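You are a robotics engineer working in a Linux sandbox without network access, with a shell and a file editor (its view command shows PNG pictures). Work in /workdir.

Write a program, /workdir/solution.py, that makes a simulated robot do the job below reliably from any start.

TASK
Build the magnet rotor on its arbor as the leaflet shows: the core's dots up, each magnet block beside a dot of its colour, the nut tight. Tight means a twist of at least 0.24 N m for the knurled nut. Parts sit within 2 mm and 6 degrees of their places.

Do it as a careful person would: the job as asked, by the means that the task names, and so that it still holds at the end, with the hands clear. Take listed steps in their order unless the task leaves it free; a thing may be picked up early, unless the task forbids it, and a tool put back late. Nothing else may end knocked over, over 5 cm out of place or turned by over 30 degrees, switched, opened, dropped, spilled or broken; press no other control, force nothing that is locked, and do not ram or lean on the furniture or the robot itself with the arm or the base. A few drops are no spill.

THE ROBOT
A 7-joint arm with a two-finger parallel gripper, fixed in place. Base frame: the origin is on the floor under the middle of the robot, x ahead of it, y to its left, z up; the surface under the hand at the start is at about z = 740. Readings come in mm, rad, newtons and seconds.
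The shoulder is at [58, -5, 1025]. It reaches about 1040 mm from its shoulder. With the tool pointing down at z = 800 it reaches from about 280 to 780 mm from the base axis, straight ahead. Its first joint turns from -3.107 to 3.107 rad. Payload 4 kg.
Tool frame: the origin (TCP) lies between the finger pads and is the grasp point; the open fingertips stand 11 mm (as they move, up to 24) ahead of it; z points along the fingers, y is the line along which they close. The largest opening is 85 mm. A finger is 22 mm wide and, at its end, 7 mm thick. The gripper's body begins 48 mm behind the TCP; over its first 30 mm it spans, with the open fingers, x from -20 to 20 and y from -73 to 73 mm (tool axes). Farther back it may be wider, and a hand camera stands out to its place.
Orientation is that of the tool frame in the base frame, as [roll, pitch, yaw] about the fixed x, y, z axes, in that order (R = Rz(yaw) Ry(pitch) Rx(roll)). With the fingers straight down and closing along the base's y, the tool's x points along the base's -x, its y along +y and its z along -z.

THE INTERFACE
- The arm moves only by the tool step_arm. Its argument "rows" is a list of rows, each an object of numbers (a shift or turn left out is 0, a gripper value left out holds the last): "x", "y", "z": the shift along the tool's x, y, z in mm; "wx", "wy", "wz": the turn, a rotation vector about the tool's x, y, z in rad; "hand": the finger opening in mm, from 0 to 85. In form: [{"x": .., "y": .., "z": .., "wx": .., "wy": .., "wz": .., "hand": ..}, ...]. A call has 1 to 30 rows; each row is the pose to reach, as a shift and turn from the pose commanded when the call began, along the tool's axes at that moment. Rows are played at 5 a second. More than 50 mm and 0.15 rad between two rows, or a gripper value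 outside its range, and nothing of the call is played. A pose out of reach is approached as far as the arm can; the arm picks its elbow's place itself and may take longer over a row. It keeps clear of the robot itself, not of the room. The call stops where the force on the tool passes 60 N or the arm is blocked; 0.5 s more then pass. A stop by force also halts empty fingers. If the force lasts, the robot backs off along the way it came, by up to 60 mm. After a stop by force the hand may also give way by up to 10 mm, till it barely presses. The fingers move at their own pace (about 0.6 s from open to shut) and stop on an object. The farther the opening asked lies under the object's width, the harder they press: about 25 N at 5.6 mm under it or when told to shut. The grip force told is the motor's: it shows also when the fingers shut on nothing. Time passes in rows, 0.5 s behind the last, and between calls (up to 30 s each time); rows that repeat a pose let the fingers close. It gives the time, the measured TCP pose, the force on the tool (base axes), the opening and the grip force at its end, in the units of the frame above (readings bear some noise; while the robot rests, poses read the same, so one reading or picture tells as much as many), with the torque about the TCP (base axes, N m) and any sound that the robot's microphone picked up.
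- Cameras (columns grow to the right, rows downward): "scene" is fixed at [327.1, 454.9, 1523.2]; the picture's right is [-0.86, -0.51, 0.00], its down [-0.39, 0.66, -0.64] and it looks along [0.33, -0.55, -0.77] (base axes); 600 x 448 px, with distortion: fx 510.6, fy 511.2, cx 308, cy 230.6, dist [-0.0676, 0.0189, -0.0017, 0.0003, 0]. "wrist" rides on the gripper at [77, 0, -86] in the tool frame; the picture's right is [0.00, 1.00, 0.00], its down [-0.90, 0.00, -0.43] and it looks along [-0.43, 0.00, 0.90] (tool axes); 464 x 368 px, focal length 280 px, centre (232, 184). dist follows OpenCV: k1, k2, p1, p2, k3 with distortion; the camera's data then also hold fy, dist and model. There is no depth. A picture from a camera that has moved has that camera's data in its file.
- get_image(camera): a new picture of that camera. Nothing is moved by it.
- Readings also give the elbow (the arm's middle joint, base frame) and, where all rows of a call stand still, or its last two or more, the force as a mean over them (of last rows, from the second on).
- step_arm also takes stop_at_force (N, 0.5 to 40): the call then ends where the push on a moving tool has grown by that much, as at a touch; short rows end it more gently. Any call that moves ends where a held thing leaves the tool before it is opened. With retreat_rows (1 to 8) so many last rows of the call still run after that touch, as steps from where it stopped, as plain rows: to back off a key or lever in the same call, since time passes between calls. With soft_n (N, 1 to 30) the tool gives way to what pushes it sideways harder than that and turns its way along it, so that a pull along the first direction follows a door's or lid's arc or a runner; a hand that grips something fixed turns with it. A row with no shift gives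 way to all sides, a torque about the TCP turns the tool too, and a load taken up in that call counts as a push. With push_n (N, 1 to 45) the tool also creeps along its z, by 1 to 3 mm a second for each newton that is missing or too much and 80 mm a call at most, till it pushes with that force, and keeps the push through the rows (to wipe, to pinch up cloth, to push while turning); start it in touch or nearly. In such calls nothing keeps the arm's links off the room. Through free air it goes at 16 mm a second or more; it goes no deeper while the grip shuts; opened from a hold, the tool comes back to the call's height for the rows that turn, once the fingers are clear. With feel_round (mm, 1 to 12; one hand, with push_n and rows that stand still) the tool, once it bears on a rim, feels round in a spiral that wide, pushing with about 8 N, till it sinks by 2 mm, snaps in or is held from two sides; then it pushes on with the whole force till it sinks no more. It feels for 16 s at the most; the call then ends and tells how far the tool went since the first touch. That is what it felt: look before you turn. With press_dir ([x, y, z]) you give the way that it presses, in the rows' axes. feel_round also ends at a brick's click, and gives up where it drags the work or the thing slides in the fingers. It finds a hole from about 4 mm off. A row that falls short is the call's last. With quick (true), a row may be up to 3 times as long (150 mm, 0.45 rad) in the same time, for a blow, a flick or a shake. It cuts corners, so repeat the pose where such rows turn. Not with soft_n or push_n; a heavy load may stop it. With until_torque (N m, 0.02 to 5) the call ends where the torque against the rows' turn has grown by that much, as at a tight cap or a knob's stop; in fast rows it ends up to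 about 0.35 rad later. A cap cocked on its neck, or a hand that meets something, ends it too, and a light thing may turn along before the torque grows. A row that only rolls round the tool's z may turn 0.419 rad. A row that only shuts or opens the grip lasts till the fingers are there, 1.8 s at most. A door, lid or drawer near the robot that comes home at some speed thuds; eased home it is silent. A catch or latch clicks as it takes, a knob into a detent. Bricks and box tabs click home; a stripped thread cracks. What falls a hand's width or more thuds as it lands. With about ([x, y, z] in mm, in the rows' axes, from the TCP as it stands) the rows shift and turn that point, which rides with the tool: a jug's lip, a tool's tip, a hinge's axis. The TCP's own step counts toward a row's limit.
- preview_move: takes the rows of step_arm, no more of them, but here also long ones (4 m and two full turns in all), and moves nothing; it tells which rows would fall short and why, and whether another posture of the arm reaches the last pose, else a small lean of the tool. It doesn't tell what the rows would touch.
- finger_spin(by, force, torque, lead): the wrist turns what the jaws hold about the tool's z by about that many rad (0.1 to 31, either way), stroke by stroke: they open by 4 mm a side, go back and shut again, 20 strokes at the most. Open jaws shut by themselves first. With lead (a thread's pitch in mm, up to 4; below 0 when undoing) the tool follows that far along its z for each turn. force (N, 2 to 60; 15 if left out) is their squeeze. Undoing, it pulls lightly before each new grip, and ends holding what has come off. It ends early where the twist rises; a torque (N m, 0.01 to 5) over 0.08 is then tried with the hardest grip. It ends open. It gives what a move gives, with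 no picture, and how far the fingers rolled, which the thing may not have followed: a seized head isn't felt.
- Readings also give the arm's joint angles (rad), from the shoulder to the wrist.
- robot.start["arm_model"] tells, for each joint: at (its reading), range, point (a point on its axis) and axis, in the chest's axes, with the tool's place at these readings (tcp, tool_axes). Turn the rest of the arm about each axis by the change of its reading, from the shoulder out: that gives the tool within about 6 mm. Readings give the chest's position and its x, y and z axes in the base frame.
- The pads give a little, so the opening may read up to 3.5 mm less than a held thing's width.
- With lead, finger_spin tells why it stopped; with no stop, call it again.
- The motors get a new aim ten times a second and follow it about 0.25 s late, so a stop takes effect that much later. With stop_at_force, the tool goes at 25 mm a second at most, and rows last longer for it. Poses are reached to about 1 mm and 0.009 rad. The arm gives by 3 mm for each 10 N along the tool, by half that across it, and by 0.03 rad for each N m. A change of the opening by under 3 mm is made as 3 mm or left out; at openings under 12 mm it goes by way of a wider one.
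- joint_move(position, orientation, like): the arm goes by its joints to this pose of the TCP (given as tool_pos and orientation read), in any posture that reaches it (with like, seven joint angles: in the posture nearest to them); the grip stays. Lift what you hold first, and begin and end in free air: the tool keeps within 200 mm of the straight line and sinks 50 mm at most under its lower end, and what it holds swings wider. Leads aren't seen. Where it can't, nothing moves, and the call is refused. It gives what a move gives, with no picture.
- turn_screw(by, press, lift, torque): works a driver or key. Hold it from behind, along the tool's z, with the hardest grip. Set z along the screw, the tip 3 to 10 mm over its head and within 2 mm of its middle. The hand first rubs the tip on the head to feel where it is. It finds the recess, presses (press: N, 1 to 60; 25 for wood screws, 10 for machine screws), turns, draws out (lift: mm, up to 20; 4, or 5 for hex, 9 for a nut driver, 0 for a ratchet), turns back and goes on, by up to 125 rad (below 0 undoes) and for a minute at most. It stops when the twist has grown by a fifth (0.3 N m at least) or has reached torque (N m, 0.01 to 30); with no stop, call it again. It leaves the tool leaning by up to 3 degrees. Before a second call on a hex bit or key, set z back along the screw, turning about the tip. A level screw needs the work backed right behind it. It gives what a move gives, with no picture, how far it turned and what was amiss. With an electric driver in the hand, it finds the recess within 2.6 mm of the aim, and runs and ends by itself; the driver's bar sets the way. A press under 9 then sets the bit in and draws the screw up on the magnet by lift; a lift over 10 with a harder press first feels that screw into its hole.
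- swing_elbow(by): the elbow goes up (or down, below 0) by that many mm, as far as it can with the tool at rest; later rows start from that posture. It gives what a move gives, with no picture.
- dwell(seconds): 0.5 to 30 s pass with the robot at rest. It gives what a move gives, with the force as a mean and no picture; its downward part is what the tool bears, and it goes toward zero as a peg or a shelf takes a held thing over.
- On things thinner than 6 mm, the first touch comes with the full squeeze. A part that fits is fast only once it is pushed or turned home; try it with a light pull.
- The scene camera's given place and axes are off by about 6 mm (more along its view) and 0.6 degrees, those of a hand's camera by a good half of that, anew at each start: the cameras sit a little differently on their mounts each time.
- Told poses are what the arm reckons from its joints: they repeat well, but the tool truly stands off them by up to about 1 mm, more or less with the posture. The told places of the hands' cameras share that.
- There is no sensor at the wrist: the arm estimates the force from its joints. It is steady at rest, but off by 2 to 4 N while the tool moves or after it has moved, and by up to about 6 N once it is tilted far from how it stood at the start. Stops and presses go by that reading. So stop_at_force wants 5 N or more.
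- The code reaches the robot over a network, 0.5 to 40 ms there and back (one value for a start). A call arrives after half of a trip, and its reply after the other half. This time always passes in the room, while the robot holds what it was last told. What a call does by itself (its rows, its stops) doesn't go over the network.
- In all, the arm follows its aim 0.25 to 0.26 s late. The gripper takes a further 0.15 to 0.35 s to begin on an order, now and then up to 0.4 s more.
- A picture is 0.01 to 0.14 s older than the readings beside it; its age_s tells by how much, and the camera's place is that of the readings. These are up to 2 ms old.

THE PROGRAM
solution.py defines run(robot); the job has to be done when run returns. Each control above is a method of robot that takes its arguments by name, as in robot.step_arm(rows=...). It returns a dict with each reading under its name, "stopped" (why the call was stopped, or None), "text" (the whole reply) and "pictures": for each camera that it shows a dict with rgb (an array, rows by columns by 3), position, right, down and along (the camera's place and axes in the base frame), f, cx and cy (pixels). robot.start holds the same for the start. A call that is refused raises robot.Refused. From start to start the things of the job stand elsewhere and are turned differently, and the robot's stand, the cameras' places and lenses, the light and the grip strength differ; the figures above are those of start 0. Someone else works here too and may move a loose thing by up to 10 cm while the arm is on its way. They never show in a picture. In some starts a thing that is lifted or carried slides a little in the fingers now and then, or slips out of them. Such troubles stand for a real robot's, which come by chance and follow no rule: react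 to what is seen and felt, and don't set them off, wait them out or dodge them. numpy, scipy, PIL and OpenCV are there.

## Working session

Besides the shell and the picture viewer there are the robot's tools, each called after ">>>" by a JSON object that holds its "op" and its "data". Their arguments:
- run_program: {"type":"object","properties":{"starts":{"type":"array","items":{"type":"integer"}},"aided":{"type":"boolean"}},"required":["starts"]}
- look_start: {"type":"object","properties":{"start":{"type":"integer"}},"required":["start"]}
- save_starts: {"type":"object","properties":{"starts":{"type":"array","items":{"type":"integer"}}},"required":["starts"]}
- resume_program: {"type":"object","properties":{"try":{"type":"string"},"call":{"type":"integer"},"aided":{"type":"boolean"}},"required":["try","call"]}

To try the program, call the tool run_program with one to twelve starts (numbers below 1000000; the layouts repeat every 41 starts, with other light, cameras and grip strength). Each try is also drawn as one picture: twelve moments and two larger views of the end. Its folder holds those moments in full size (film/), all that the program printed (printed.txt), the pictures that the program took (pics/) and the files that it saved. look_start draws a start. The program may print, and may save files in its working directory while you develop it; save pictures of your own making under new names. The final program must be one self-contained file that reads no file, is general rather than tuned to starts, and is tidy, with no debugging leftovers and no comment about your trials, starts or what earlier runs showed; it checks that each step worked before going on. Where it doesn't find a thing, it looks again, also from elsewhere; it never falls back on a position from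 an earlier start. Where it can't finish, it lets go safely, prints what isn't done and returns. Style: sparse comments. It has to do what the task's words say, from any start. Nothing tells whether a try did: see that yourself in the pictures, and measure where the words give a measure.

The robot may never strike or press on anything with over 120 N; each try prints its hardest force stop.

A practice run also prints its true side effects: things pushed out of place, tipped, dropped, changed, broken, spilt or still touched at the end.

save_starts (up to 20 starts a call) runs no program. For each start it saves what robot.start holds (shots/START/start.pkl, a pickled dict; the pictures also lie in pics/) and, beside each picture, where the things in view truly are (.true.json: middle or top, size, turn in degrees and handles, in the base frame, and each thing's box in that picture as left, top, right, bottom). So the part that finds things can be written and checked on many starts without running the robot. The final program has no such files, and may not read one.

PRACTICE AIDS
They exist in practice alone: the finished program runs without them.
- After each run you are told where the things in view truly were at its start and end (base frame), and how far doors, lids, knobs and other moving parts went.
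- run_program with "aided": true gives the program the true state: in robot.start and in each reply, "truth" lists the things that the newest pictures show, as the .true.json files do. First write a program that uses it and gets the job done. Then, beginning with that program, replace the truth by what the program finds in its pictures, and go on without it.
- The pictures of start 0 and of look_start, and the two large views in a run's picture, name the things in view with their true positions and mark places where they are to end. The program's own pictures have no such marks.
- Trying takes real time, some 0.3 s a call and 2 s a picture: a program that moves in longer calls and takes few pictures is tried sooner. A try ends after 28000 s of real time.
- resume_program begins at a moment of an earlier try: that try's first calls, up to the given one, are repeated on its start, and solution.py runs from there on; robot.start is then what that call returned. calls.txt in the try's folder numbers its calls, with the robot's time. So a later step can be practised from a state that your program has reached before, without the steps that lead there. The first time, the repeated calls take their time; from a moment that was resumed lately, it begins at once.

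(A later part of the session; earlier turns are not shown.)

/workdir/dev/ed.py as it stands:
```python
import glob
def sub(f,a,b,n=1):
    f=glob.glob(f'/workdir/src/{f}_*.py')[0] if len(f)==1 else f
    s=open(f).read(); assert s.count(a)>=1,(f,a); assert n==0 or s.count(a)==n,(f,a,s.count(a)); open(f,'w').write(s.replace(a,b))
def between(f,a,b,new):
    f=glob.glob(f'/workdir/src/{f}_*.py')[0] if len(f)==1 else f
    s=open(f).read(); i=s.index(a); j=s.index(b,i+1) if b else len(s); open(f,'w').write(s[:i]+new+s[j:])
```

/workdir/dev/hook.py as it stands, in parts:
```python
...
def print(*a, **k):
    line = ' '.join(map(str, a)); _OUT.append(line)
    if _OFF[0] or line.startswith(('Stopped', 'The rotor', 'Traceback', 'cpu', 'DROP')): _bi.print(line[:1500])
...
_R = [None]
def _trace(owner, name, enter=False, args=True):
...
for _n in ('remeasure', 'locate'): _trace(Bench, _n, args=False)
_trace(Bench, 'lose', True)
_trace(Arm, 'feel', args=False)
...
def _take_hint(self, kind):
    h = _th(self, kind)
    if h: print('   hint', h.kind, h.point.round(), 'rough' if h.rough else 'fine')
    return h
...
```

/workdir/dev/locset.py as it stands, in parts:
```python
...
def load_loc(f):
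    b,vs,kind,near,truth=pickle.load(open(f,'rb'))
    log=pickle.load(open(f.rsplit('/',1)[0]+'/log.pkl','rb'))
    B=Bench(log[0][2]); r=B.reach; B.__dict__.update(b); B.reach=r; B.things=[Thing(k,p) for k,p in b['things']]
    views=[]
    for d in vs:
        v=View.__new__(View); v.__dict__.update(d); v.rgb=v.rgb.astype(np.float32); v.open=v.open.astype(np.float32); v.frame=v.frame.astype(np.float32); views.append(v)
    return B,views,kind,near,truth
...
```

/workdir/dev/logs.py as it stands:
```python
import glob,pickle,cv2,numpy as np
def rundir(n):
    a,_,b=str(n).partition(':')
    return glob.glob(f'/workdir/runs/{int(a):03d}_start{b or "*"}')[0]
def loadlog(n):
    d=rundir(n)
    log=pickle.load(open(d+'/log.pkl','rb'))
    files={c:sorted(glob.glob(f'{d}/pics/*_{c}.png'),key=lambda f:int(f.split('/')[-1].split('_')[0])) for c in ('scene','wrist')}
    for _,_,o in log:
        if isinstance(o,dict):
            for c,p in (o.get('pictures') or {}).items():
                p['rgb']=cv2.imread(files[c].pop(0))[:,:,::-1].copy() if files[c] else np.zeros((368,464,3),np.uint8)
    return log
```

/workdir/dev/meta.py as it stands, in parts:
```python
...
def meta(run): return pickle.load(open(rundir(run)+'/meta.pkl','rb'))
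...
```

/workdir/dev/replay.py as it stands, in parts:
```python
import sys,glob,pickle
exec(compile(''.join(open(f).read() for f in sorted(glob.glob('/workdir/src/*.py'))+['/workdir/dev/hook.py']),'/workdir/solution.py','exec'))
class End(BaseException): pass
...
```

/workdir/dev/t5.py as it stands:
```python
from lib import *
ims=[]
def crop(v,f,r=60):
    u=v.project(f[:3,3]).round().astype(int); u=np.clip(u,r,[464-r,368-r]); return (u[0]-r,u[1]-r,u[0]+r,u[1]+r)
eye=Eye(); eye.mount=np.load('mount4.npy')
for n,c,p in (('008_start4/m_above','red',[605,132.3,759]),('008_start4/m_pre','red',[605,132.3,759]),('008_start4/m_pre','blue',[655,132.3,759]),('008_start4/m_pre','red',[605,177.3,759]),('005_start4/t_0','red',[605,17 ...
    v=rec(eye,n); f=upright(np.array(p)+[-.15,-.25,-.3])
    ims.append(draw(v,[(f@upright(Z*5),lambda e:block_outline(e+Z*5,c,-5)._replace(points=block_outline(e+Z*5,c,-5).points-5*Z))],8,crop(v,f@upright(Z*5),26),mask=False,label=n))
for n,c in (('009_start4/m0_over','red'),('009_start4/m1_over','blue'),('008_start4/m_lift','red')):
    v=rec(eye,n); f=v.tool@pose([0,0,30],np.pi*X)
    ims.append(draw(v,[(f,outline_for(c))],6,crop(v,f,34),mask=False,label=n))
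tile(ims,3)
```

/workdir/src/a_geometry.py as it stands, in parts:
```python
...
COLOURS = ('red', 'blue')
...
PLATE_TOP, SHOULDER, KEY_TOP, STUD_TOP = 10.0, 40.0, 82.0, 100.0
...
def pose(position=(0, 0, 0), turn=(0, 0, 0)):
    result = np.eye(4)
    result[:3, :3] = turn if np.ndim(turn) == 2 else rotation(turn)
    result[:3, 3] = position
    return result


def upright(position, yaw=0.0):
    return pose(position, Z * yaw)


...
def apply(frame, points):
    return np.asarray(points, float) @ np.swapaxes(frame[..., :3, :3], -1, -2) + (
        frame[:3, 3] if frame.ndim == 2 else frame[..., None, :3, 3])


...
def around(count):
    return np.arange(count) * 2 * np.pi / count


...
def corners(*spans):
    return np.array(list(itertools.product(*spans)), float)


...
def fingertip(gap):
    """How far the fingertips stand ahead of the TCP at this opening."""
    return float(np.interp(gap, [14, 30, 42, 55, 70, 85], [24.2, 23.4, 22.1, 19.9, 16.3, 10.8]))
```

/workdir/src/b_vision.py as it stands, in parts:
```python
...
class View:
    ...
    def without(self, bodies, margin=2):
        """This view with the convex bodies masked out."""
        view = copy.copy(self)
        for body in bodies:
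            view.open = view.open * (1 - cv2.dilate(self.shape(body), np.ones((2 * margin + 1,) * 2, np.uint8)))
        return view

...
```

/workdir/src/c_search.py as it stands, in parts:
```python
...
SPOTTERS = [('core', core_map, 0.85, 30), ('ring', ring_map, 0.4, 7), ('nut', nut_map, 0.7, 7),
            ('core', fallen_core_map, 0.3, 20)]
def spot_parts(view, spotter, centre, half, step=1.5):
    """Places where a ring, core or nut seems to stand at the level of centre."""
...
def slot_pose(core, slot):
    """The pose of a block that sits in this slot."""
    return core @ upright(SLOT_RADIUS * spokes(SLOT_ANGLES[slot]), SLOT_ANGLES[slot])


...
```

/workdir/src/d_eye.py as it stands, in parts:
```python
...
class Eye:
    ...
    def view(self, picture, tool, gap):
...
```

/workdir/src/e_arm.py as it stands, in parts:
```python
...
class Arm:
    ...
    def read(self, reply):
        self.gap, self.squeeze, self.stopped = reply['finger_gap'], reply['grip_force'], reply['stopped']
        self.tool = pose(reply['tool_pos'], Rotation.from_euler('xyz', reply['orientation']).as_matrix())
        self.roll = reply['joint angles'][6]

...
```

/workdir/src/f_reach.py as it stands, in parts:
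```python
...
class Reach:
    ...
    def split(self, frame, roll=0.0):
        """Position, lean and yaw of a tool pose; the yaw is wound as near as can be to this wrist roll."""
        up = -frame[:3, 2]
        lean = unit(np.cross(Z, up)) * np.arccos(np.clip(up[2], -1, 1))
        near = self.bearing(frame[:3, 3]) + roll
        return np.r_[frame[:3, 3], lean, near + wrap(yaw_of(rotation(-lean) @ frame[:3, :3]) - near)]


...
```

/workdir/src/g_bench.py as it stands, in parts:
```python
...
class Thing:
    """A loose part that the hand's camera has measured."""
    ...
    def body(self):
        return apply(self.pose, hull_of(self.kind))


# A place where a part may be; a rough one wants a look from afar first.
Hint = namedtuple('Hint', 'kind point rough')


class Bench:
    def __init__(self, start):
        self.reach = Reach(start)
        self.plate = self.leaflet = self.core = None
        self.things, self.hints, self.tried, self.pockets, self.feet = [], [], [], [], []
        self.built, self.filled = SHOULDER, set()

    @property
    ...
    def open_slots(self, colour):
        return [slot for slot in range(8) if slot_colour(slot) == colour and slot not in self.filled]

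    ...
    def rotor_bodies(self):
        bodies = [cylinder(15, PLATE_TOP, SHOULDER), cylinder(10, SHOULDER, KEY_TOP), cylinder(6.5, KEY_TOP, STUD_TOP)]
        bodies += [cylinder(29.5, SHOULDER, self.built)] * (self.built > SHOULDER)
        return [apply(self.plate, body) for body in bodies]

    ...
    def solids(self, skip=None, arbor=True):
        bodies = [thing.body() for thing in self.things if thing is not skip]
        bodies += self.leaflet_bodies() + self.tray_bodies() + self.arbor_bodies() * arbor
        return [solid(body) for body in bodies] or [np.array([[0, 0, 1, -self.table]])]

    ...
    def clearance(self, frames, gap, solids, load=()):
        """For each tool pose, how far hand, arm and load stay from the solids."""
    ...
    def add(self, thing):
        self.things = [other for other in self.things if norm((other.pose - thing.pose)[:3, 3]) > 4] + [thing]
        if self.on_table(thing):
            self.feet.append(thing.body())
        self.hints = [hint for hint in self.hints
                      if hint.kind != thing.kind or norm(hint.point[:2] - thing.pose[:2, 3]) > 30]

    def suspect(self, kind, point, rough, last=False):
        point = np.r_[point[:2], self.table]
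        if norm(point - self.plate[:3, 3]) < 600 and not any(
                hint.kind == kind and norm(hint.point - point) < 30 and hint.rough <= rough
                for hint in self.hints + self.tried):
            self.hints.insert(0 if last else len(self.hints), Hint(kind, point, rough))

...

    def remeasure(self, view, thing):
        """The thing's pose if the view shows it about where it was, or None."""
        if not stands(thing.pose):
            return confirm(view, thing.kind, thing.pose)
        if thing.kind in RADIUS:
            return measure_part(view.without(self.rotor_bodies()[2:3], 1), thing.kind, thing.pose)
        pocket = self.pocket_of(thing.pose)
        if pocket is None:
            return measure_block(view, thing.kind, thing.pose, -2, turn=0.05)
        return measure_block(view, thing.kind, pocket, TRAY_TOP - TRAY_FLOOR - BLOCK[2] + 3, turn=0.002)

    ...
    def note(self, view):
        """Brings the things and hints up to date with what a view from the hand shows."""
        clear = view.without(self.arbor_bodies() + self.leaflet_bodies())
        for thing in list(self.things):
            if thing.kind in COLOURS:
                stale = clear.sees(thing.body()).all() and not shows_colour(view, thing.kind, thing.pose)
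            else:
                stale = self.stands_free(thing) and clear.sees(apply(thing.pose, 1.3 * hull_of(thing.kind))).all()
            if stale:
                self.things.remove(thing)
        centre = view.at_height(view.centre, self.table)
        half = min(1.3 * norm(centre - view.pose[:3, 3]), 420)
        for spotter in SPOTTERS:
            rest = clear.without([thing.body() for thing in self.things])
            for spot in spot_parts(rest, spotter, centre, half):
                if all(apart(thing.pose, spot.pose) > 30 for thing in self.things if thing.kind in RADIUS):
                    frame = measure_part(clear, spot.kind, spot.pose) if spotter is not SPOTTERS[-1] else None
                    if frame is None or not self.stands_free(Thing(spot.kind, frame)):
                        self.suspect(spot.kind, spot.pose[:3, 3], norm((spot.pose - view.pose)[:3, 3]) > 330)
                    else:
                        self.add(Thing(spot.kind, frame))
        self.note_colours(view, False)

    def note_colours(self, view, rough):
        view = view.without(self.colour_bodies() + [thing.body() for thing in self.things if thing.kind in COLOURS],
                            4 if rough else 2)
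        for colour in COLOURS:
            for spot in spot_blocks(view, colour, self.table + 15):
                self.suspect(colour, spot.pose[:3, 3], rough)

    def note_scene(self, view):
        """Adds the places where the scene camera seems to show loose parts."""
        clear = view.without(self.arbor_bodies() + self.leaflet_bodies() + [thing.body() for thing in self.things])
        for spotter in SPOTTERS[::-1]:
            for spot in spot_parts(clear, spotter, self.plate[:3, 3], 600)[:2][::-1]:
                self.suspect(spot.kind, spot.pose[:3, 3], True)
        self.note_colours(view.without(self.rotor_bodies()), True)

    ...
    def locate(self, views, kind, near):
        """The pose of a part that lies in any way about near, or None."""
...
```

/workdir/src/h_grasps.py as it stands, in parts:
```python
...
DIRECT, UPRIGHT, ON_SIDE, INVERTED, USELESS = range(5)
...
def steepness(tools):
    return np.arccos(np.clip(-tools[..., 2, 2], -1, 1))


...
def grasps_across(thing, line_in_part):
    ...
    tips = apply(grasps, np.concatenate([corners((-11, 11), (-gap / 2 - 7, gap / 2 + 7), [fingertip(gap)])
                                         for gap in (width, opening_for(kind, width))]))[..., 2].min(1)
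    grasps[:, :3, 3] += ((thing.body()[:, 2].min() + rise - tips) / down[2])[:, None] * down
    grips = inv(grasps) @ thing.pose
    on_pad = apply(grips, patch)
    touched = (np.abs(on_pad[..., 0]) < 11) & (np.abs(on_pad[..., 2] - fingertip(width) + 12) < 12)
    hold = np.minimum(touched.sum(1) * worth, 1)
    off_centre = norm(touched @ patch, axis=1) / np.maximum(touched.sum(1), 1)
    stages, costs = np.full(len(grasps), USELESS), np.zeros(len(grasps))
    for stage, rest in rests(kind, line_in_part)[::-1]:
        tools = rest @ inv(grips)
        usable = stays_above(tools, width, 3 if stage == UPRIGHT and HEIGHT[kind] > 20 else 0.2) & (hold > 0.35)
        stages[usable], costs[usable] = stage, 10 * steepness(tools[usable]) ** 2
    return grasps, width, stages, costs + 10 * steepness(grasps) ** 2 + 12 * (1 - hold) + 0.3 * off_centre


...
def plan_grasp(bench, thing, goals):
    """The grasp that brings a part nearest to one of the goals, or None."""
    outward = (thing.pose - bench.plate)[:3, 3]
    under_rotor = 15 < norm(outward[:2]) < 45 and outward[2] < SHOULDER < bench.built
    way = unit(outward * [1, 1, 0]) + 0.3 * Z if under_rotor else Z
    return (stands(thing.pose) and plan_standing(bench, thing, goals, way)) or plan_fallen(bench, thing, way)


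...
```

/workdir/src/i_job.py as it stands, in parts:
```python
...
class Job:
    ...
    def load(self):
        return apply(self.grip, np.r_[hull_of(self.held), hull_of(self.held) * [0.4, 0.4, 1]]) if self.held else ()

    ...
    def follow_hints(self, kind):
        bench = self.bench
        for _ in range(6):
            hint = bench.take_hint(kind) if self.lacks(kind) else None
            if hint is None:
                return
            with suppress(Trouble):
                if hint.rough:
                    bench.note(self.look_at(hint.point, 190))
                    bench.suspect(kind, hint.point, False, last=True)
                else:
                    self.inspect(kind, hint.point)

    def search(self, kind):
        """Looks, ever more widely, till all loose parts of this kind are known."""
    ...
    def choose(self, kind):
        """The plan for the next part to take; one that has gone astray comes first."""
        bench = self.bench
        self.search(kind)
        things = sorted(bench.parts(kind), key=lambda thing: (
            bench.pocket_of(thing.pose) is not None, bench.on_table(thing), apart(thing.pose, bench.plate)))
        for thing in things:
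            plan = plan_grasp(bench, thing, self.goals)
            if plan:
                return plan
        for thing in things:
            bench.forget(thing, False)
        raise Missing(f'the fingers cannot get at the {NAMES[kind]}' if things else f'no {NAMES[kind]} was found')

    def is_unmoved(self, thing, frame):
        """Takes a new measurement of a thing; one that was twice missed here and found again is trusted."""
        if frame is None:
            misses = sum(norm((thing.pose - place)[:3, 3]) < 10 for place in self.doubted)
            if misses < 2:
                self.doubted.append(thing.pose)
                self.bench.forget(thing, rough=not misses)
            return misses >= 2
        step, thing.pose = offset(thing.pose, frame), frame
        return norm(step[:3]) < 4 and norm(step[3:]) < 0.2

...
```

View /workdir/pics/b.png

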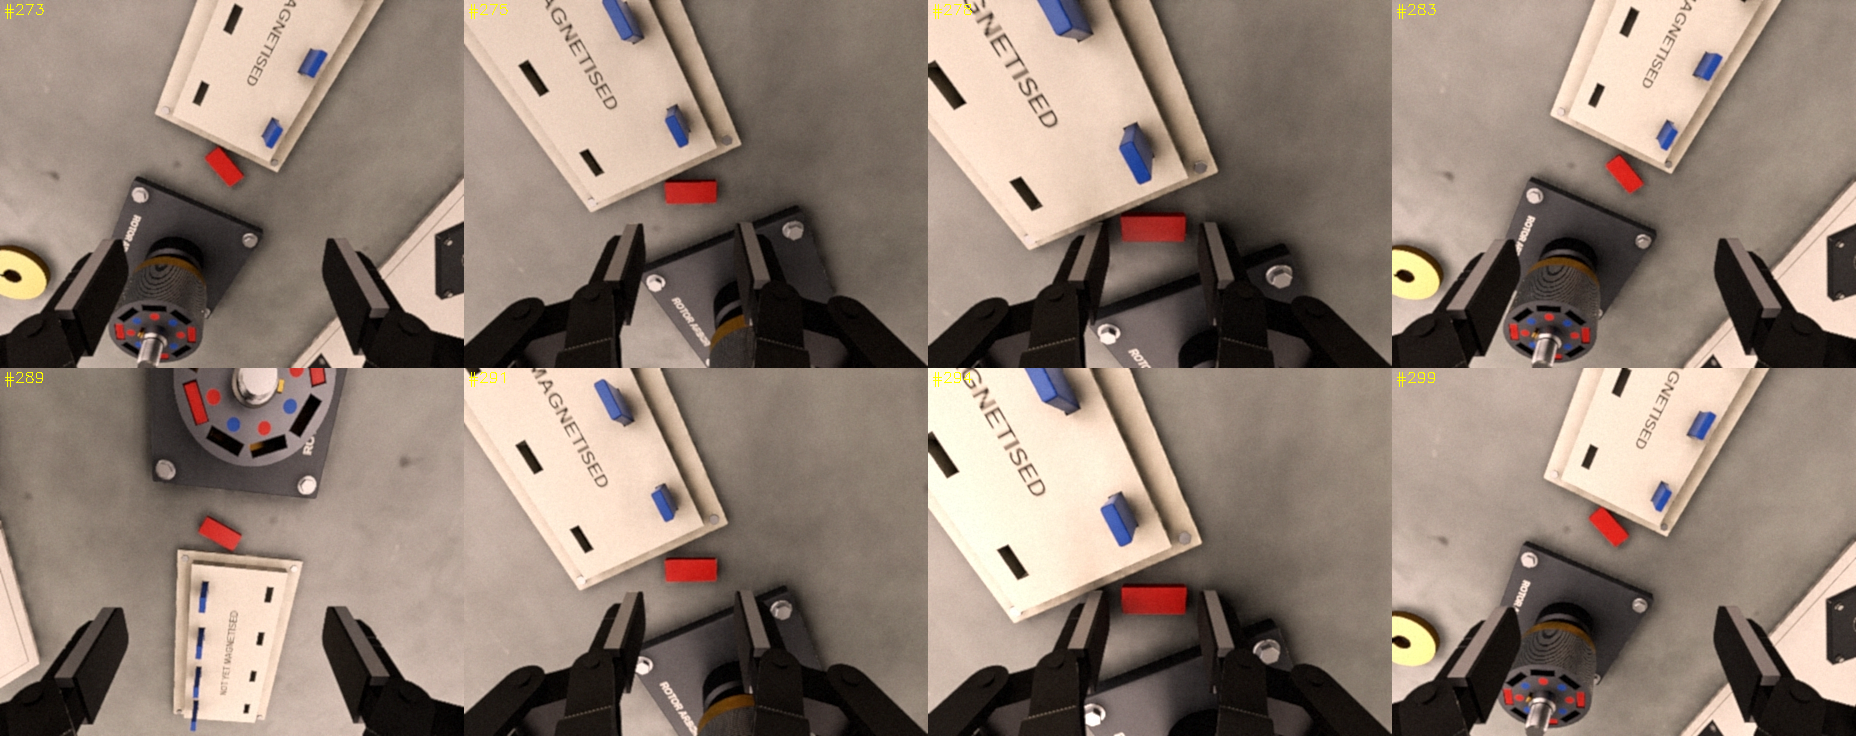

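```bash
cd /workdir/dev; cat > /tmp/t7.py <<'EOF'
import sys; sys.path.insert(0,'/workdir/dev')
from lib import *
import re
for d in sorted(glob.glob('/workdir/runs/01[578]_*')):
    log=pickle.load(open(d+'/log.pkl','rb')); table=pickle.load(open(d+'/meta.pkl','rb'))[1][2,3]
    L=open(d+'/trace.txt').read().split('\n')
    for j,l in enumerate(L):
        m=re.search(r'#(\d+) .*choose (red|blue) -> stage(\d) \w+<\[(.*?)\] y\S+ t(\S+)> grasp<\[(.*?)\] y\S+ t(\S+)> w(\S+)',l)
        if not m or float(m[5])<10: continue
        z=float(m[4].split()[2])-table
        if z>5: continue
        i=int(m[1]); k=next((k for k in range(i+1,i+9) if log[k][0]=='step_arm' and log[k][1]['rows']==[{'hand':0.0}]),None)
        if k is None: print(d[14:],i,'no closing'); continue
        o=log[k-2][2]; tool=pose(o['tool_pos'],Rotation.from_euler('xyz',o['orientation']).as_matrix()); w=float(m[8])
        tip=apply(tool,corners((-11,11),[0],[fingertip(w)]))[:,2].min()-table
        print(d[14:],i,f'z {z:.1f} stage{m[3]} w{w:.0f} pitch {m[7]} tip {tip:.1f} gap',log[k][2]['finger_gap'],'dz %.1f'%(log[k][2]['tool_pos'][2]-o['tool_pos'][2]),'' if abs(log[k][2]['finger_gap']-w)<4 else 'FAIL')
EOF
python3 /tmp/t7.py; sed -n '/#426 /,/#510 /p' ../runs/018_start30/trace.txt | cut -c1-170 | grep -v "note +  -"; python3 /tmp/t5.py 2>&1 | head -0; sed -i "s/01\[57\]_/018_/" /tmp/t5.py; python3 /tmp/t5.py | head -10
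```

```text
017_start19 131 z 4.2 stage2 w30 pitch 0.7 tip 1.5 gap 29.7 dz 0.3 
017_start19 142 z 2.5 stage1 w14 pitch 40.1 tip 0.5 gap 14.0 dz 0.2 
018_start24 221 z 2.7 stage2 w30 pitch 0.4 tip 2.0 gap 0.0 dz 3.6 FAIL
018_start24 237 z 2.7 stage2 w30 pitch 0.5 tip 0.2 gap 29.6 dz 0.2 
018_start24 248 z 2.5 stage1 w14 pitch 40.1 tip 0.4 gap 14.0 dz 0.1 
018_start27 85 z 2.9 stage1 w14 pitch 45.8 tip 0.6 gap 14.0 dz 0.2 
018_start27 107 z 2.8 stage1 w14 pitch 45.8 tip 0.5 gap 14.0 dz 0.1 
018_start27 192 z 2.8 stage1 w14 pitch 45.8 tip 1.7 gap 14.0 dz -1.1 
018_start29 312 z 3.2 stage2 w14 pitch 6.3 tip 2.5 gap 13.9 dz 0.1 
018_start29 323 z 2.5 stage1 w14 pitch 34.4 tip 0.1 gap 13.9 dz 0.3 
018_start30 169 z 2.9 stage2 w30 pitch 0.1 tip 2.2 gap 29.2 dz 0.3 
018_start30 180 z 2.5 stage1 w14 pitch 40.1 tip 0.3 gap 14.0 dz 0.1 
018_start30 278 z 2.5 stage1 w14 pitch 34.4 tip 0.1 gap 14.0 dz 0.2 
018_start30 300 z 3.0 stage2 w14 pitch 11.5 tip 0.2 gap 14.0 dz 0.1 
018_start30 311 z 2.5 stage1 w14 pitch 34.4 tip 0.0 gap 14.0 dz 1.2 
018_start30 333 z 3.4 stage1 w14 pitch 40.1 tip 0.8 gap 14.0 dz 0.1 
018_start30 352 z 3.3 stage1 w14 pitch 40.1 tip 0.7 gap 14.0 dz 0.1 
018_start31 153 z 3.3 stage2 w14 pitch 6.9 tip 2.8 gap 13.5 dz 0.2 
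018_start31 164 z 2.5 stage1 w14 pitch 40.1 tip 0.2 gap 13.9 dz 0.1 
018_start31 185 z 3.3 stage1 w14 pitch 34.4 tip 0.6 gap 13.9 dz 0.1 
018_start31 273 z 2.8 stage2 w30 pitch 0.8 tip 3.0 gap 0.0 dz 2.3 FAIL
018_start31 289 z 2.7 stage2 w30 pitch 5.8 tip 0.9 gap 0.0 dz 3.7 FAIL
018_start31 305 z 2.8 stage2 w30 pitch 0.7 tip 2.0 gap 0.0 dz 3.4 FAIL
018_start31 321 z 2.8 stage2 w30 pitch 0.9 tip 2.8 gap 0.0 dz 2.6 FAIL
018_start31 337 z 2.7 stage2 w30 pitch 0.6 tip 2.2 gap 0.0 dz 2.9 FAIL
018_start31 353 z 2.6 stage2 w30 pitch 5.7 tip 2.9 gap 0.0 dz 2.4 FAIL
018_start31 369 z 2.8 stage2 w30 pitch 5.8 tip 2.8 gap 0.0 dz 2.4 FAIL
018_start31 385 z 2.7 stage2 w30 pitch 0.5 tip 0.1 gap 29.7 dz 0.3 
018_start31 396 z 2.5 stage1 w14 pitch 34.4 tip 0.2 gap 13.9 dz 0.1 
018_start31 418 z 2.7 stage1 w14 pitch 34.4 tip -0.1 gap 13.9 dz 0.3 
018_start31 440 z 2.9 stage1 w14 pitch 40.1 tip 0.4 gap 13.9 dz -0.1 
018_start31 460 no closing
018_start31 472 z 3.0 stage1 w14 pitch 45.8 tip -0.1 gap 13.9 dz 0.2 
018_start32 152 z 2.9 stage1 w14 pitch 40.1 tip -0.1 gap 14.1 dz -0.1 
018_start32 174 z 3.0 stage1 w14 pitch 40.1 tip 0.6 gap 14.1 dz 0.0 
018_start32 197 z 3.0 stage2 w30 pitch 1.3 tip 0.7 gap 29.7 dz 0.0 
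018_start32 219 z 2.7 stage1 w14 pitch 40.1 tip 0.5 gap 14.1 dz 0.2 
018_start32 256 z 3.0 stage2 w30 pitch 5.7 tip 1.7 gap 0.0 dz 2.3 FAIL
018_start32 272 z 3.0 stage2 w30 pitch 5.9 tip 0.8 gap 0.0 dz 2.7 FAIL
018_start32 288 no closing
018_start32 304 z 3.3 stage2 w30 pitch 5.8 tip 0.1 gap 0.0 dz 3.7 FAIL
018_start32 320 z 3.9 stage2 w30 pitch 6.4 tip 1.5 gap 0.0 dz 2.4 FAIL
018_start32 336 z 3.3 stage2 w30 pitch 5.7 tip -0.0 gap 0.0 dz 3.4 FAIL
018_start32 352 z 3.5 stage2 w30 pitch 2.2 tip 2.1 gap 0.0 dz 2.6 FAIL
018_start32 368 z 3.8 stage2 w30 pitch 6.1 tip 1.4 gap 0.0 dz 2.3 FAIL
018_start32 384 z 3.4 stage2 w30 pitch 0.9 tip 2.0 gap 0.0 dz 2.9 FAIL
018_start32 401 z 3.6 stage2 w30 pitch 2.0 tip 0.8 gap 29.7 dz 0.2 
018_start32 412 z 2.5 stage1 w14 pitch 40.1 tip 0.5 gap 14.1 dz 0.2 
018_start37 103 z 3.0 stage1 w14 pitch 51.6 tip 1.1 gap 14.0 dz -0.1 
018_start37 178 z 2.6 stage2 w30 pitch 5.7 tip 0.2 gap 29.6 dz 0.5 
018_start37 189 no closing
018_start37 205 no closing
018_start37 220 z 2.7 stage1 w14 pitch 34.4 tip 0.1 gap 14.0 dz 0.3 
018_start37 260 z 2.7 stage2 w14 pitch 0.2 tip 1.7 gap 14.0 dz 0.2 
018_start37 271 z 2.5 stage1 w14 pitch 34.4 tip 0.3 gap 14.0 dz 0.2 
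018_start37 293 z 2.8 stage2 w30 pitch 1.1 tip 1.9 gap 29.6 dz 0.0 
018_start37 304 z 2.5 stage1 w14 pitch 34.4 tip 0.2 gap 14.0 dz 0.2 
018_start38 102 z 3.0 stage2 w30 pitch 1.4 tip 0.4 gap 29.6 dz 0.8 
018_start38 113 z 2.5 stage1 w14 pitch 40.1 tip 0.7 gap 14.0 dz 0.0 
018_start38 254 z 3.1 stage1 w14 pitch 34.4 tip 0.3 gap 14.0 dz 0.4 
018_start38 329 z 3.3 stage1 w14 pitch 40.1 tip 0.4 gap 14.0 dz 0.3 
018_start38 352 z 3.3 stage1 w14 pitch 40.4 tip 1.9 gap 14.0 dz -0.1 
   #426 654s locate  -> <[ 722.6 -166.6  755.8] y1.7 t1.6>
   #426 654s choose ring -> stage0 ring<[ 722.6 -166.6  755.8] y1.7 t0.0> grasp<[ 722.6 -166.6  773.7] y-108.3 t0.0> w55.0 
   #428 662s remeasure  -> <[ 722.9 -166.3  754.9] y-166.6 t0.2>
   #428 662s take  -> False
   #428 662s choose ring -> stage0 ring<[ 722.9 -166.3  754.9] y-166.6 t0.2> grasp<[ 722.9 -166.3  772.8] y13.4 t0.0> w55.0 
   #430 666s remeasure  -> <[ 722.4 -166.8  755.2] y-165.3 t0.2>
   #432 668s feel  -> -0.26
   #433 668s confirm  -> <[ 722.3 -166.5  755.2] y-165.2 t0.4>
   #435 672s take  -> True
   #437 674s measure_held  -> <[ 0.   0.1 17.6] y178.6 t1.1>
   #437 674s measure_grip  -> <[ 0.   0.1 17.6] y178.6 t1.1>
   #439 678s feel  -> 3.17
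   #443 682s measure_on_shaft  -> <[690.2   0.1 822.9] y-180.0 t0.4>
   #443 682s is_in ring 82.00 -> True
== #443 682s build nut 92.00
   hint nut [400. 161. 740.] rough
   hint nut [400. 161. 740.] fine
== #445 685s inspect nut [400.4 161.2 739.7]
   #453 697s locate  -> None
   hint nut [250.  75. 740.] fine
== #453 697s inspect nut [250.4  74.6 739.7]
   #461 715s locate  -> None
   hint nut [176. 181. 740.] rough
   hint nut [176. 181. 740.] fine
== #463 726s inspect nut [175.9 181.2 739.7]
   #471 736s locate  -> None
   hint nut [379. 439. 740.] rough
   hint nut [379. 439. 740.] fine
== #474 746s inspect nut [379.4 439.1 739.7]
   #482 757s locate  -> None
   hint nut [239. 347. 740.] fine
== #482 757s inspect nut [239.1 346.5 739.7]
   #490 776s locate  -> None
   hint nut [ 720. -165.  740.] rough
   hint nut [178. -84. 740.] rough
   hint nut [178. -84. 740.] fine
== #494 794s inspect nut [178.2 -83.8 739.7]
   #502 804s locate  -> None
   hint nut [ 825. -238.  740.] rough
   #504 note + nut[716 -167 746] -  hints co co co co co co co co co co nu co co co co co co co co co co co co co co co co co co co co co co co bl co ri ri co co co co co
   #504 820s choose nut -> stage0 nut<[ 716.4 -167.2  745.6] y-0.0 t0.0> grasp<[ 716.4 -167.2  764.9] y-10.0 t0.0> w31.0 
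   #506 824s remeasure  -> <[ 716.1 -167.4  745.6] y-0.0 t0.0>
   #508 827s feel  -> 0.47
   #509 827s confirm  -> <[ 716.5 -167.5  745.5] y0.0 t0.3>
   #511 830s take  -> True
   #513 833s measure_held  -> <[-1.  -0.1 21.3] y-10.0 t0.4>
   #513 833s measure_grip  -> <[-1.  -0.1 21.3] y-10.0 t0.4>
   #515 836s feel  -> 9.35
   #516 870s spin 6 0.29 -> False
   #518 937s spin 25 0.29 -> False
   #520 1000s spin 25 0.29 -> False
   #522 finger_spin STOP the twist at the wrist rose to the torque asked for [690.1, 0.0, 852.4] 48.1
   #522 1044s spin 25 0.29 -> True
   #524 finger_spin STOP the twist at the wrist rose to the torque asked for [690.6, 0.8, 853.8] 47.2
   #524 1057s spin 4 0.45 -> True
   #527 1060s measure_on_shaft  -> <[689.8   0.3 831.3] y-180.0 t0.1>
   #527 1060s is_in nut 92.00 -> True
The rotor is built and its nut is tight.
cpu 107 calls 529 pics 163
018_start24 6.004r 22s q7 -0.0 z859>859 | 12.741r 62s q7 -2.6 z853>851 | 12.566r 62s q7 -2.7 z853>852 | 6.51r 52s q7 -2.7 z853>851 | 3.997r 24s q7 -0.4 z854>853 | 0.035r 13s q7 -1.1 z854>854
018_start26 
018_start27 6.004r 23s q7 -0.0 z860>859 | 12.741r 62s q7 -2.6 z855>853 | 12.566r 61s q7 -2.7 z855>853 | 6.51r 52s q7 -2.7 z855>854 | 3.997r 24s q7 -0.3 z856>856 | 0.017r 13s q7 -1.1 z854>855
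018_start28 6.004r 23s q7 -0.0 z859>857 | 12.915r 62s q7 -2.6 z854>851 | 12.566r 61s q7 -2.9 z854>852 | 5.62r 42s q7 -2.9 z853>853 | 3.997r 53s q7 -2.0 z854>853 | 0.297r 23s q7 -3.1 z853>854
018_start29 6.004r 22s q7 -0.1 z859>858 | 12.741r 62s q7 -2.6 z854>853 | 12.566r 62s q7 -2.8 z854>851 | 6.51r 52s q7 -2.7 z854>853 | 3.997r 24s q7 -0.3 z854>854 | 0.209r 13s q7 -1.0 z853>854
018_start30 6.004r 34s q7 -0.6 z862>862 | 15.708r 65s q7 -0.1 z854>852 | 12.566r 62s q7 -2.8 z854>853 | 5.986r 43s q7 -2.7 z853>852 | 0.017r 12s q7 -2.2 z854>854
018_start31 6.004r 22s q7 -0.1 z859>858 | 12.741r 61s q7 -2.6 z854>853 | 12.566r 62s q7 -2.8 z853>852 | 6.301r 51s q7 -2.8 z854>854 | 3.421r 41s q7 -0.0 z854>854
018_start32 6.004r 22s q7 0.1 z859>858 | 12.915r 62s q7 -2.5 z854>852 | 12.566r 61s q7 -2.8 z855>852 | 5.62r 41s q7 -2.8 z854>853 | 0.017r 13s q7 -1.8 z854>854
018_start37 6.004r 22s q7 0.2 z859>857 | 12.741r 61s q7 -2.6 z854>851 | 12.566r 61s q7 -2.8 z854>851 | 6.51r 52s q7 -2.8 z854>854 | 3.997r 32s q7 -0.3 z854>854 | 0.017r 12s q7 -1.1 z854>854
018_start38 6.004r 33s q7 -0.5 z858>857 | 15.359r 65s q7 -0.3 z854>851 | 12.566r 61s q7 -2.8 z854>851 | 3.805r 39s q7 -2.8 z854>854 | 0.017r 12s q7 0.1 z854>853
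```

```bash
cd /workdir/dev; cat > /tmp/e6.py <<'EOF'
import sys; sys.path.insert(0,'/workdir/dev')
from ed import *
sub('h','''    stages, costs = np.full(len(grasps), USELESS), np.zeros(len(grasps))
''','''    # A block that is taken by its ends twists out of a grasp that is shallow or off its middle.
    shallow = np.maximum(4.5 - (np.ptp(thing.body()[:, 2]) - rise), 0)
    risk = 12 * (1 - hold) + (3 if kind in COLOURS and width > 20 else 0.3) * off_centre + 5 * shallow
    stages, costs = np.full(len(grasps), USELESS), np.zeros(len(grasps))
''')
sub('h',"costs + 10 * steepness(grasps) ** 2 + 12 * (1 - hold) + 0.3 * off_centre","costs + 10 * steepness(grasps) ** 2 + risk")
sub('g','''# A place where a part may be; a rough one wants a look from afar first.
Hint = namedtuple('Hint', 'kind point rough')
''','''# A place where a part may be; a rough one wants a look from afar first. The doubt counts like distance.
Hint = namedtuple('Hint', 'kind point doubt')
FINE, UNSEEN, ROUGH = 0, 250, 260
''')
sub('g','''        self.built, self.filled = SHOULDER, set()
''','''        self.built, self.filled, self.lost_at = SHOULDER, set(), {}
''')
between('g','    def suspect(self','    def remeasure(','''    def suspect(self, kind, point, doubt):
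        point = np.r_[point[:2], self.table]
        known = any(hint.kind == kind and norm(hint.point - point) < 30 and hint.doubt <= doubt
                    for hint in self.hints + self.tried)
        if not known and norm(point - self.plate[:3, 3]) < 600 and norm(point[:2]) > 280:
            self.hints.append(Hint(kind, point, doubt))

    def take_hint(self, kind):
        """The likeliest hint at a part of this kind, or None."""
        near = self.lost_at.get(kind, self.plate[:3, 3])
        order = [(hint.doubt + norm((hint.point - near)[:2]), k) for k, hint in enumerate(self.hints)
                 if hint.kind == kind]
        if not order:
            return None
        self.tried.append(self.hints.pop(min(order)[1]))
        return self.tried[-1]

    def lose(self, kind, point, doubt=ROUGH):
        """Notes that a part has got away from about this point."""
        self.lost_at[kind] = point
        self.hints, self.tried = [[hint for hint in hints if hint.kind != kind] for hints in (self.hints, self.tried)]
        self.suspect(kind, point, doubt)

    def forget(self, thing, doubt):
        self.things.remove(thing)
        self.lose(thing.kind, thing.pose[:3, 3], doubt)

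''')
sub('g','''            if stale:
                self.things.remove(thing)
''','''            if stale:
                self.forget(thing, ROUGH)
''')
sub('g','''                        self.suspect(spot.kind, spot.pose[:3, 3], norm((spot.pose - view.pose)[:3, 3]) > 330)
''','''                        far = norm((spot.pose - view.pose)[:3, 3]) > 330
                        self.suspect(spot.kind, spot.pose[:3, 3], ROUGH if far else FINE)
''')
sub('g','self.note_colours(view, False)','self.note_colours(view, FINE)')
sub('g','def note_colours(self, view, rough):','def note_colours(self, view, doubt):')
sub('g','4 if rough else 2)','4 if doubt else 2)')
sub('g','self.suspect(colour, spot.pose[:3, 3], rough)','self.suspect(colour, spot.pose[:3, 3], doubt)')
sub('g','''        for spotter in SPOTTERS[::-1]:
            for spot in spot_parts(clear, spotter, self.plate[:3, 3], 600)[:2][::-1]:
                self.suspect(spot.kind, spot.pose[:3, 3], True)
        self.note_colours(view.without(self.rotor_bodies()), True)''','''        for spotter in SPOTTERS:
            for spot in spot_parts(clear, spotter, self.plate[:3, 3], 600)[:3]:
                self.suspect(spot.kind, spot.pose[:3, 3], ROUGH)
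        self.note_colours(view.without(self.rotor_bodies()), ROUGH)''')
sub('i','if hint.rough:','if hint.doubt == ROUGH:')
sub('i','bench.suspect(kind, hint.point, False, last=True)','bench.suspect(kind, hint.point, UNSEEN)')
sub('i','bench.forget(thing, False)','bench.forget(thing, FINE)',3)
sub('i','self.bench.forget(thing, rough=not misses)','self.bench.forget(thing, FINE if misses else ROUGH)')
sub('/workdir/dev/hook.py',"'rough' if h.rough else 'fine'","h.doubt")
sub('/workdir/dev/hook.py',"_trace(Bench, 'lose', True)","""_lose = Bench.lose
def _ls(self, kind, point, doubt=ROUGH):
    import sys
    if sys._getframe(2).f_code.co_name != 'note': print('==', f'#{len(_R[0].log)-1} {_R[0].t:.0f}s lose', kind, point.round(1), doubt)
    _lose(self, kind, point, doubt)
Bench.lose = _ls""")
EOF
python3 /tmp/e6.py; grep -n "rough" ../src/g_bench.py ../src/i_job.py; cat > /tmp/t8.py <<'EOF'
import sys; sys.path.insert(0,'/workdir/dev')
from locset import *
for f in ('018_start31/loc_273','018_start31/loc_289','018_start31/loc_321','018_start32/loc_256','018_start32/loc_272','018_start32/loc_304','018_start32/loc_336','018_start24/loc_221','018_start37/loc_205'):
    B,views,kind,near,truth=load_loc(f'/workdir/runs/{f}.pkl'); fr=B.locate(views,kind,near); th=Thing(kind,fr); B.add(th)
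    goals=np.array([slot_pose(B.core,s)@upright((0,0,0),t) for s in B.open_slots(kind) for t in around(2)])
    p=plan_grasp(B,th,goals)
    if p is None: print(f,None); continue
    g=inv(p.grasp)@th.pose; tip=apply(p.grasp,corners((-11,11),[0],[fingertip(p.width)]))[:,2].min()-B.table
    print(f,fr[:3,3]-B.plate[:3,3],'stage',p.stage,'w',p.width,'grip',g[:3,3],'tip',tip.round(1),'steep',np.degrees(steepness(p.grasp)).round(),'room',B.clearance(p.grasp[None],p.width+12,B.solids(th)))
for d in sorted(glob.glob('/workdir/runs/018_*')):
    log=pickle.load(open(d+'/log.pkl','rb')); print(d[-2:],np.median([o['grip_force'] for n,k,o in log if not isinstance(o,str) and o.get('grip_force',0)>10]),end='; ')
EOF
python3 /tmp/t8.py; sed -n '/#178 /,/#220 /p' ../runs/018_start37/trace.txt | cut -c1-170
```

```text
../src/g_bench.py:17:# A place where a part may be; a rough one wants a look from afar first. The doubt counts like distance.
../src/i_job.py:84:        """Gives the rough pose of the arbor's plate as the hand's camera sees it."""
../src/i_job.py:117:        eye.mount = rough_mount(eye.view(self.start['pictures']['wrist'], arm.tool, arm.gap), arm.gap)
../src/i_job.py:264:        raise Trouble(f'the {NAMES[kind]} cannot be brought to the arbor')
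018_start31/loc_273 [ 1.3  91.06  2.77] stage 2 w 30.0 grip [ 6.    0.   21.35] tip 0.7 steep 1.0 room [-0.28]
018_start31/loc_289 [ 7.7  88.94  2.7 ] stage 2 w 30.0 grip [ 3.08  0.   22.79] tip 0.7 steep 6.0 room [-0.3]
018_start31/loc_321 [-12.78  93.57   2.81] stage 2 w 30.0 grip [ 8.85 -0.   21.74] tip 0.7 steep 11.0 room [0.89]
018_start32/loc_256 [-66.    27.2    2.94] stage 2 w 30.0 grip [ 2.96  0.   23.93] tip 2.1 steep 6.0 room [2.11]
018_start32/loc_272 [-64.79  11.59   3.03] stage 2 w 30.0 grip [ 6.06  0.   23.12] tip 1.0 steep 6.0 room [4.35]
018_start32/loc_304 [-63.37 -10.14   3.26] stage 2 w 30.0 grip [ 6.12 -0.   22.54] tip 0.7 steep 6.0 room [3.78]
018_start32/loc_336 [-62.63 -23.83   3.2 ] stage 2 w 30.0 grip [ 6.13 -0.   22.41] tip 0.5 steep 6.0 room [2.85]
018_start24/loc_221 [-11.54  76.7    2.66] stage 2 w 30.0 grip [-3.   -0.   21.29] tip 0.6 steep 0.0 room [4.11]
018_start37/loc_205 [-19.69 140.01   2.62] stage 1 w 14.0 grip [ 2.36  0.   27.65] tip 0.6 steep 34.0 room [25.36]
24 27.8; 26 40.7; 27 26.8; 28 30.7; 29 26.7; 30 39.7; 31 29.8; 32 36.7; 37 30.8; 38 41.7;    #178 297s locate  -> <[652.   77.5 742.6] y-41.9 t89.6>
   #178 297s choose red -> stage2 red<[652.   77.5 742.6] y-41.9 t89.6> grasp<[648.5  71.8 764.9] y59.7 t5.7> w30.0 
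   #180 305s confirm  -> <[651.4  77.1 742.6] y-68.9 t89.6>
   #180 305s remeasure  -> <[651.4  77.1 742.6] y-68.9 t89.6>
   #182 308s feel  -> -0.38
   #183 308s confirm  -> <[651.7  77.7 742.7] y-78.1 t89.6>
   #183 308s remeasure  -> <[651.7  77.7 742.7] y-78.1 t89.6>
   #185 311s take  -> True
== #185 311s lay_down 
   #185 311s plan_rest  -> <[640.2 289.8 742.5] y0.0 t90.0>
   route <[647.8  71.5 780.9] y60.1 t6.0> <[637.4 282.9 780.8] y67.5 t5.6> top 809.0 len 372.0
   #187 319s feel  -> 24.25
   #189 322s choose red -> stage1 red<[640.2 289.8 742.5] y0.0 t90.0> grasp<[627.6 295.  766.6] y157.5 t34.4> w14.0 
   #191 327s confirm  -> <[641.4 289.4 742.5] y158.5 t89.8>
   #191 327s remeasure  -> <[641.4 289.4 742.5] y158.5 t89.8>
   #193 330s feel  -> -0.57
   #194 330s confirm  -> None
   #194 330s remeasure  -> None
   #194 330s confirm  -> None
== #194 330s lose red [641.4 289.4 742.5] True
   #195 331s take  -> False
   hint red [641. 289. 740.] rough
   #197 note + ring[751 275 744] - ring[751 275 744] hints co re pockets 8
   hint red [638. 292. 740.] fine
== #197 334s inspect red [638.  292.2 740. ]
   #205 345s locate  -> <[640.5 289.8 742.6] y-105.2 t89.9>
   #205 345s choose red -> stage1 red<[640.5 289.8 742.6] y-105.2 t89.9> grasp<[628.1 295.4 766.8] y157.7 t34.4> w14.0 
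   #208 357s confirm  -> <[641.1 289.5 742.6] y-113.5 t90.0>
   #208 357s remeasure  -> <[641.1 289.5 742.6] y-113.5 t90.0>
   #210 359s feel  -> 0.22
   #211 359s confirm  -> None
   #211 359s remeasure  -> None
   #211 359s confirm  -> None
== #211 359s lose red [641.1 289.5 742.6] False
   #212 361s take  -> False
   hint red [641. 289. 740.] fine
== #212 361s inspect red [641.1 289.5 740. ]
   #220 372s locate  -> <[640.4 289.8 742.7] y49.6 t89.7>
```

```bash
cd /workdir && wc -l src/*.py && cat mk.sh && cat dev/sum.sh && ls runs | tail -15
```

```text
  148 src/a_geometry.py
  355 src/b_vision.py
  303 src/c_search.py
   51 src/d_eye.py
   77 src/e_arm.py
  105 src/f_reach.py
  311 src/g_bench.py
  148 src/h_grasps.py
  501 src/i_job.py
 1999 total
#!/bin/bash
cd /workdir
if [ "$1" = final ]; then cat src/*.py > solution.py; else cat src/*.py dev/hook.py $1 > solution.py; fi
python3 -c "import ast;ast.parse(open('/workdir/solution.py').read())"; python3 -m pyflakes solution.py 2>/dev/null | head
#!/bin/bash
for d in /workdir/runs/$1_start*; do echo "--- ${d##*start} $(grep -h '^cpu' $d/trace.txt)"; grep -E "TROUBLE|locate|REFUSED|STOP|SOUND|DROP|spin|Stopped|Traceback|press_block" $d/trace.txt | grep -v "finger_spin STOP the twist\|lay_down  TROUBLE.*left the fingers\|spin .*False" | sed 's/; the commanded pose is now the measured one//; s/step_arm STOP stopped in row [0-9]*: //; s/it sank and bears again, or is held from two sides/felt round/; s/the held thing left the tool/SLIP/; s/  */ /g' | cut -c1-150; done
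017_start20
017_start21
017_start22
017_start23
017_start6
018_start24
018_start26
018_start27
018_start28
018_start29
018_start30
018_start31
018_start32
018_start37
018_start38
```

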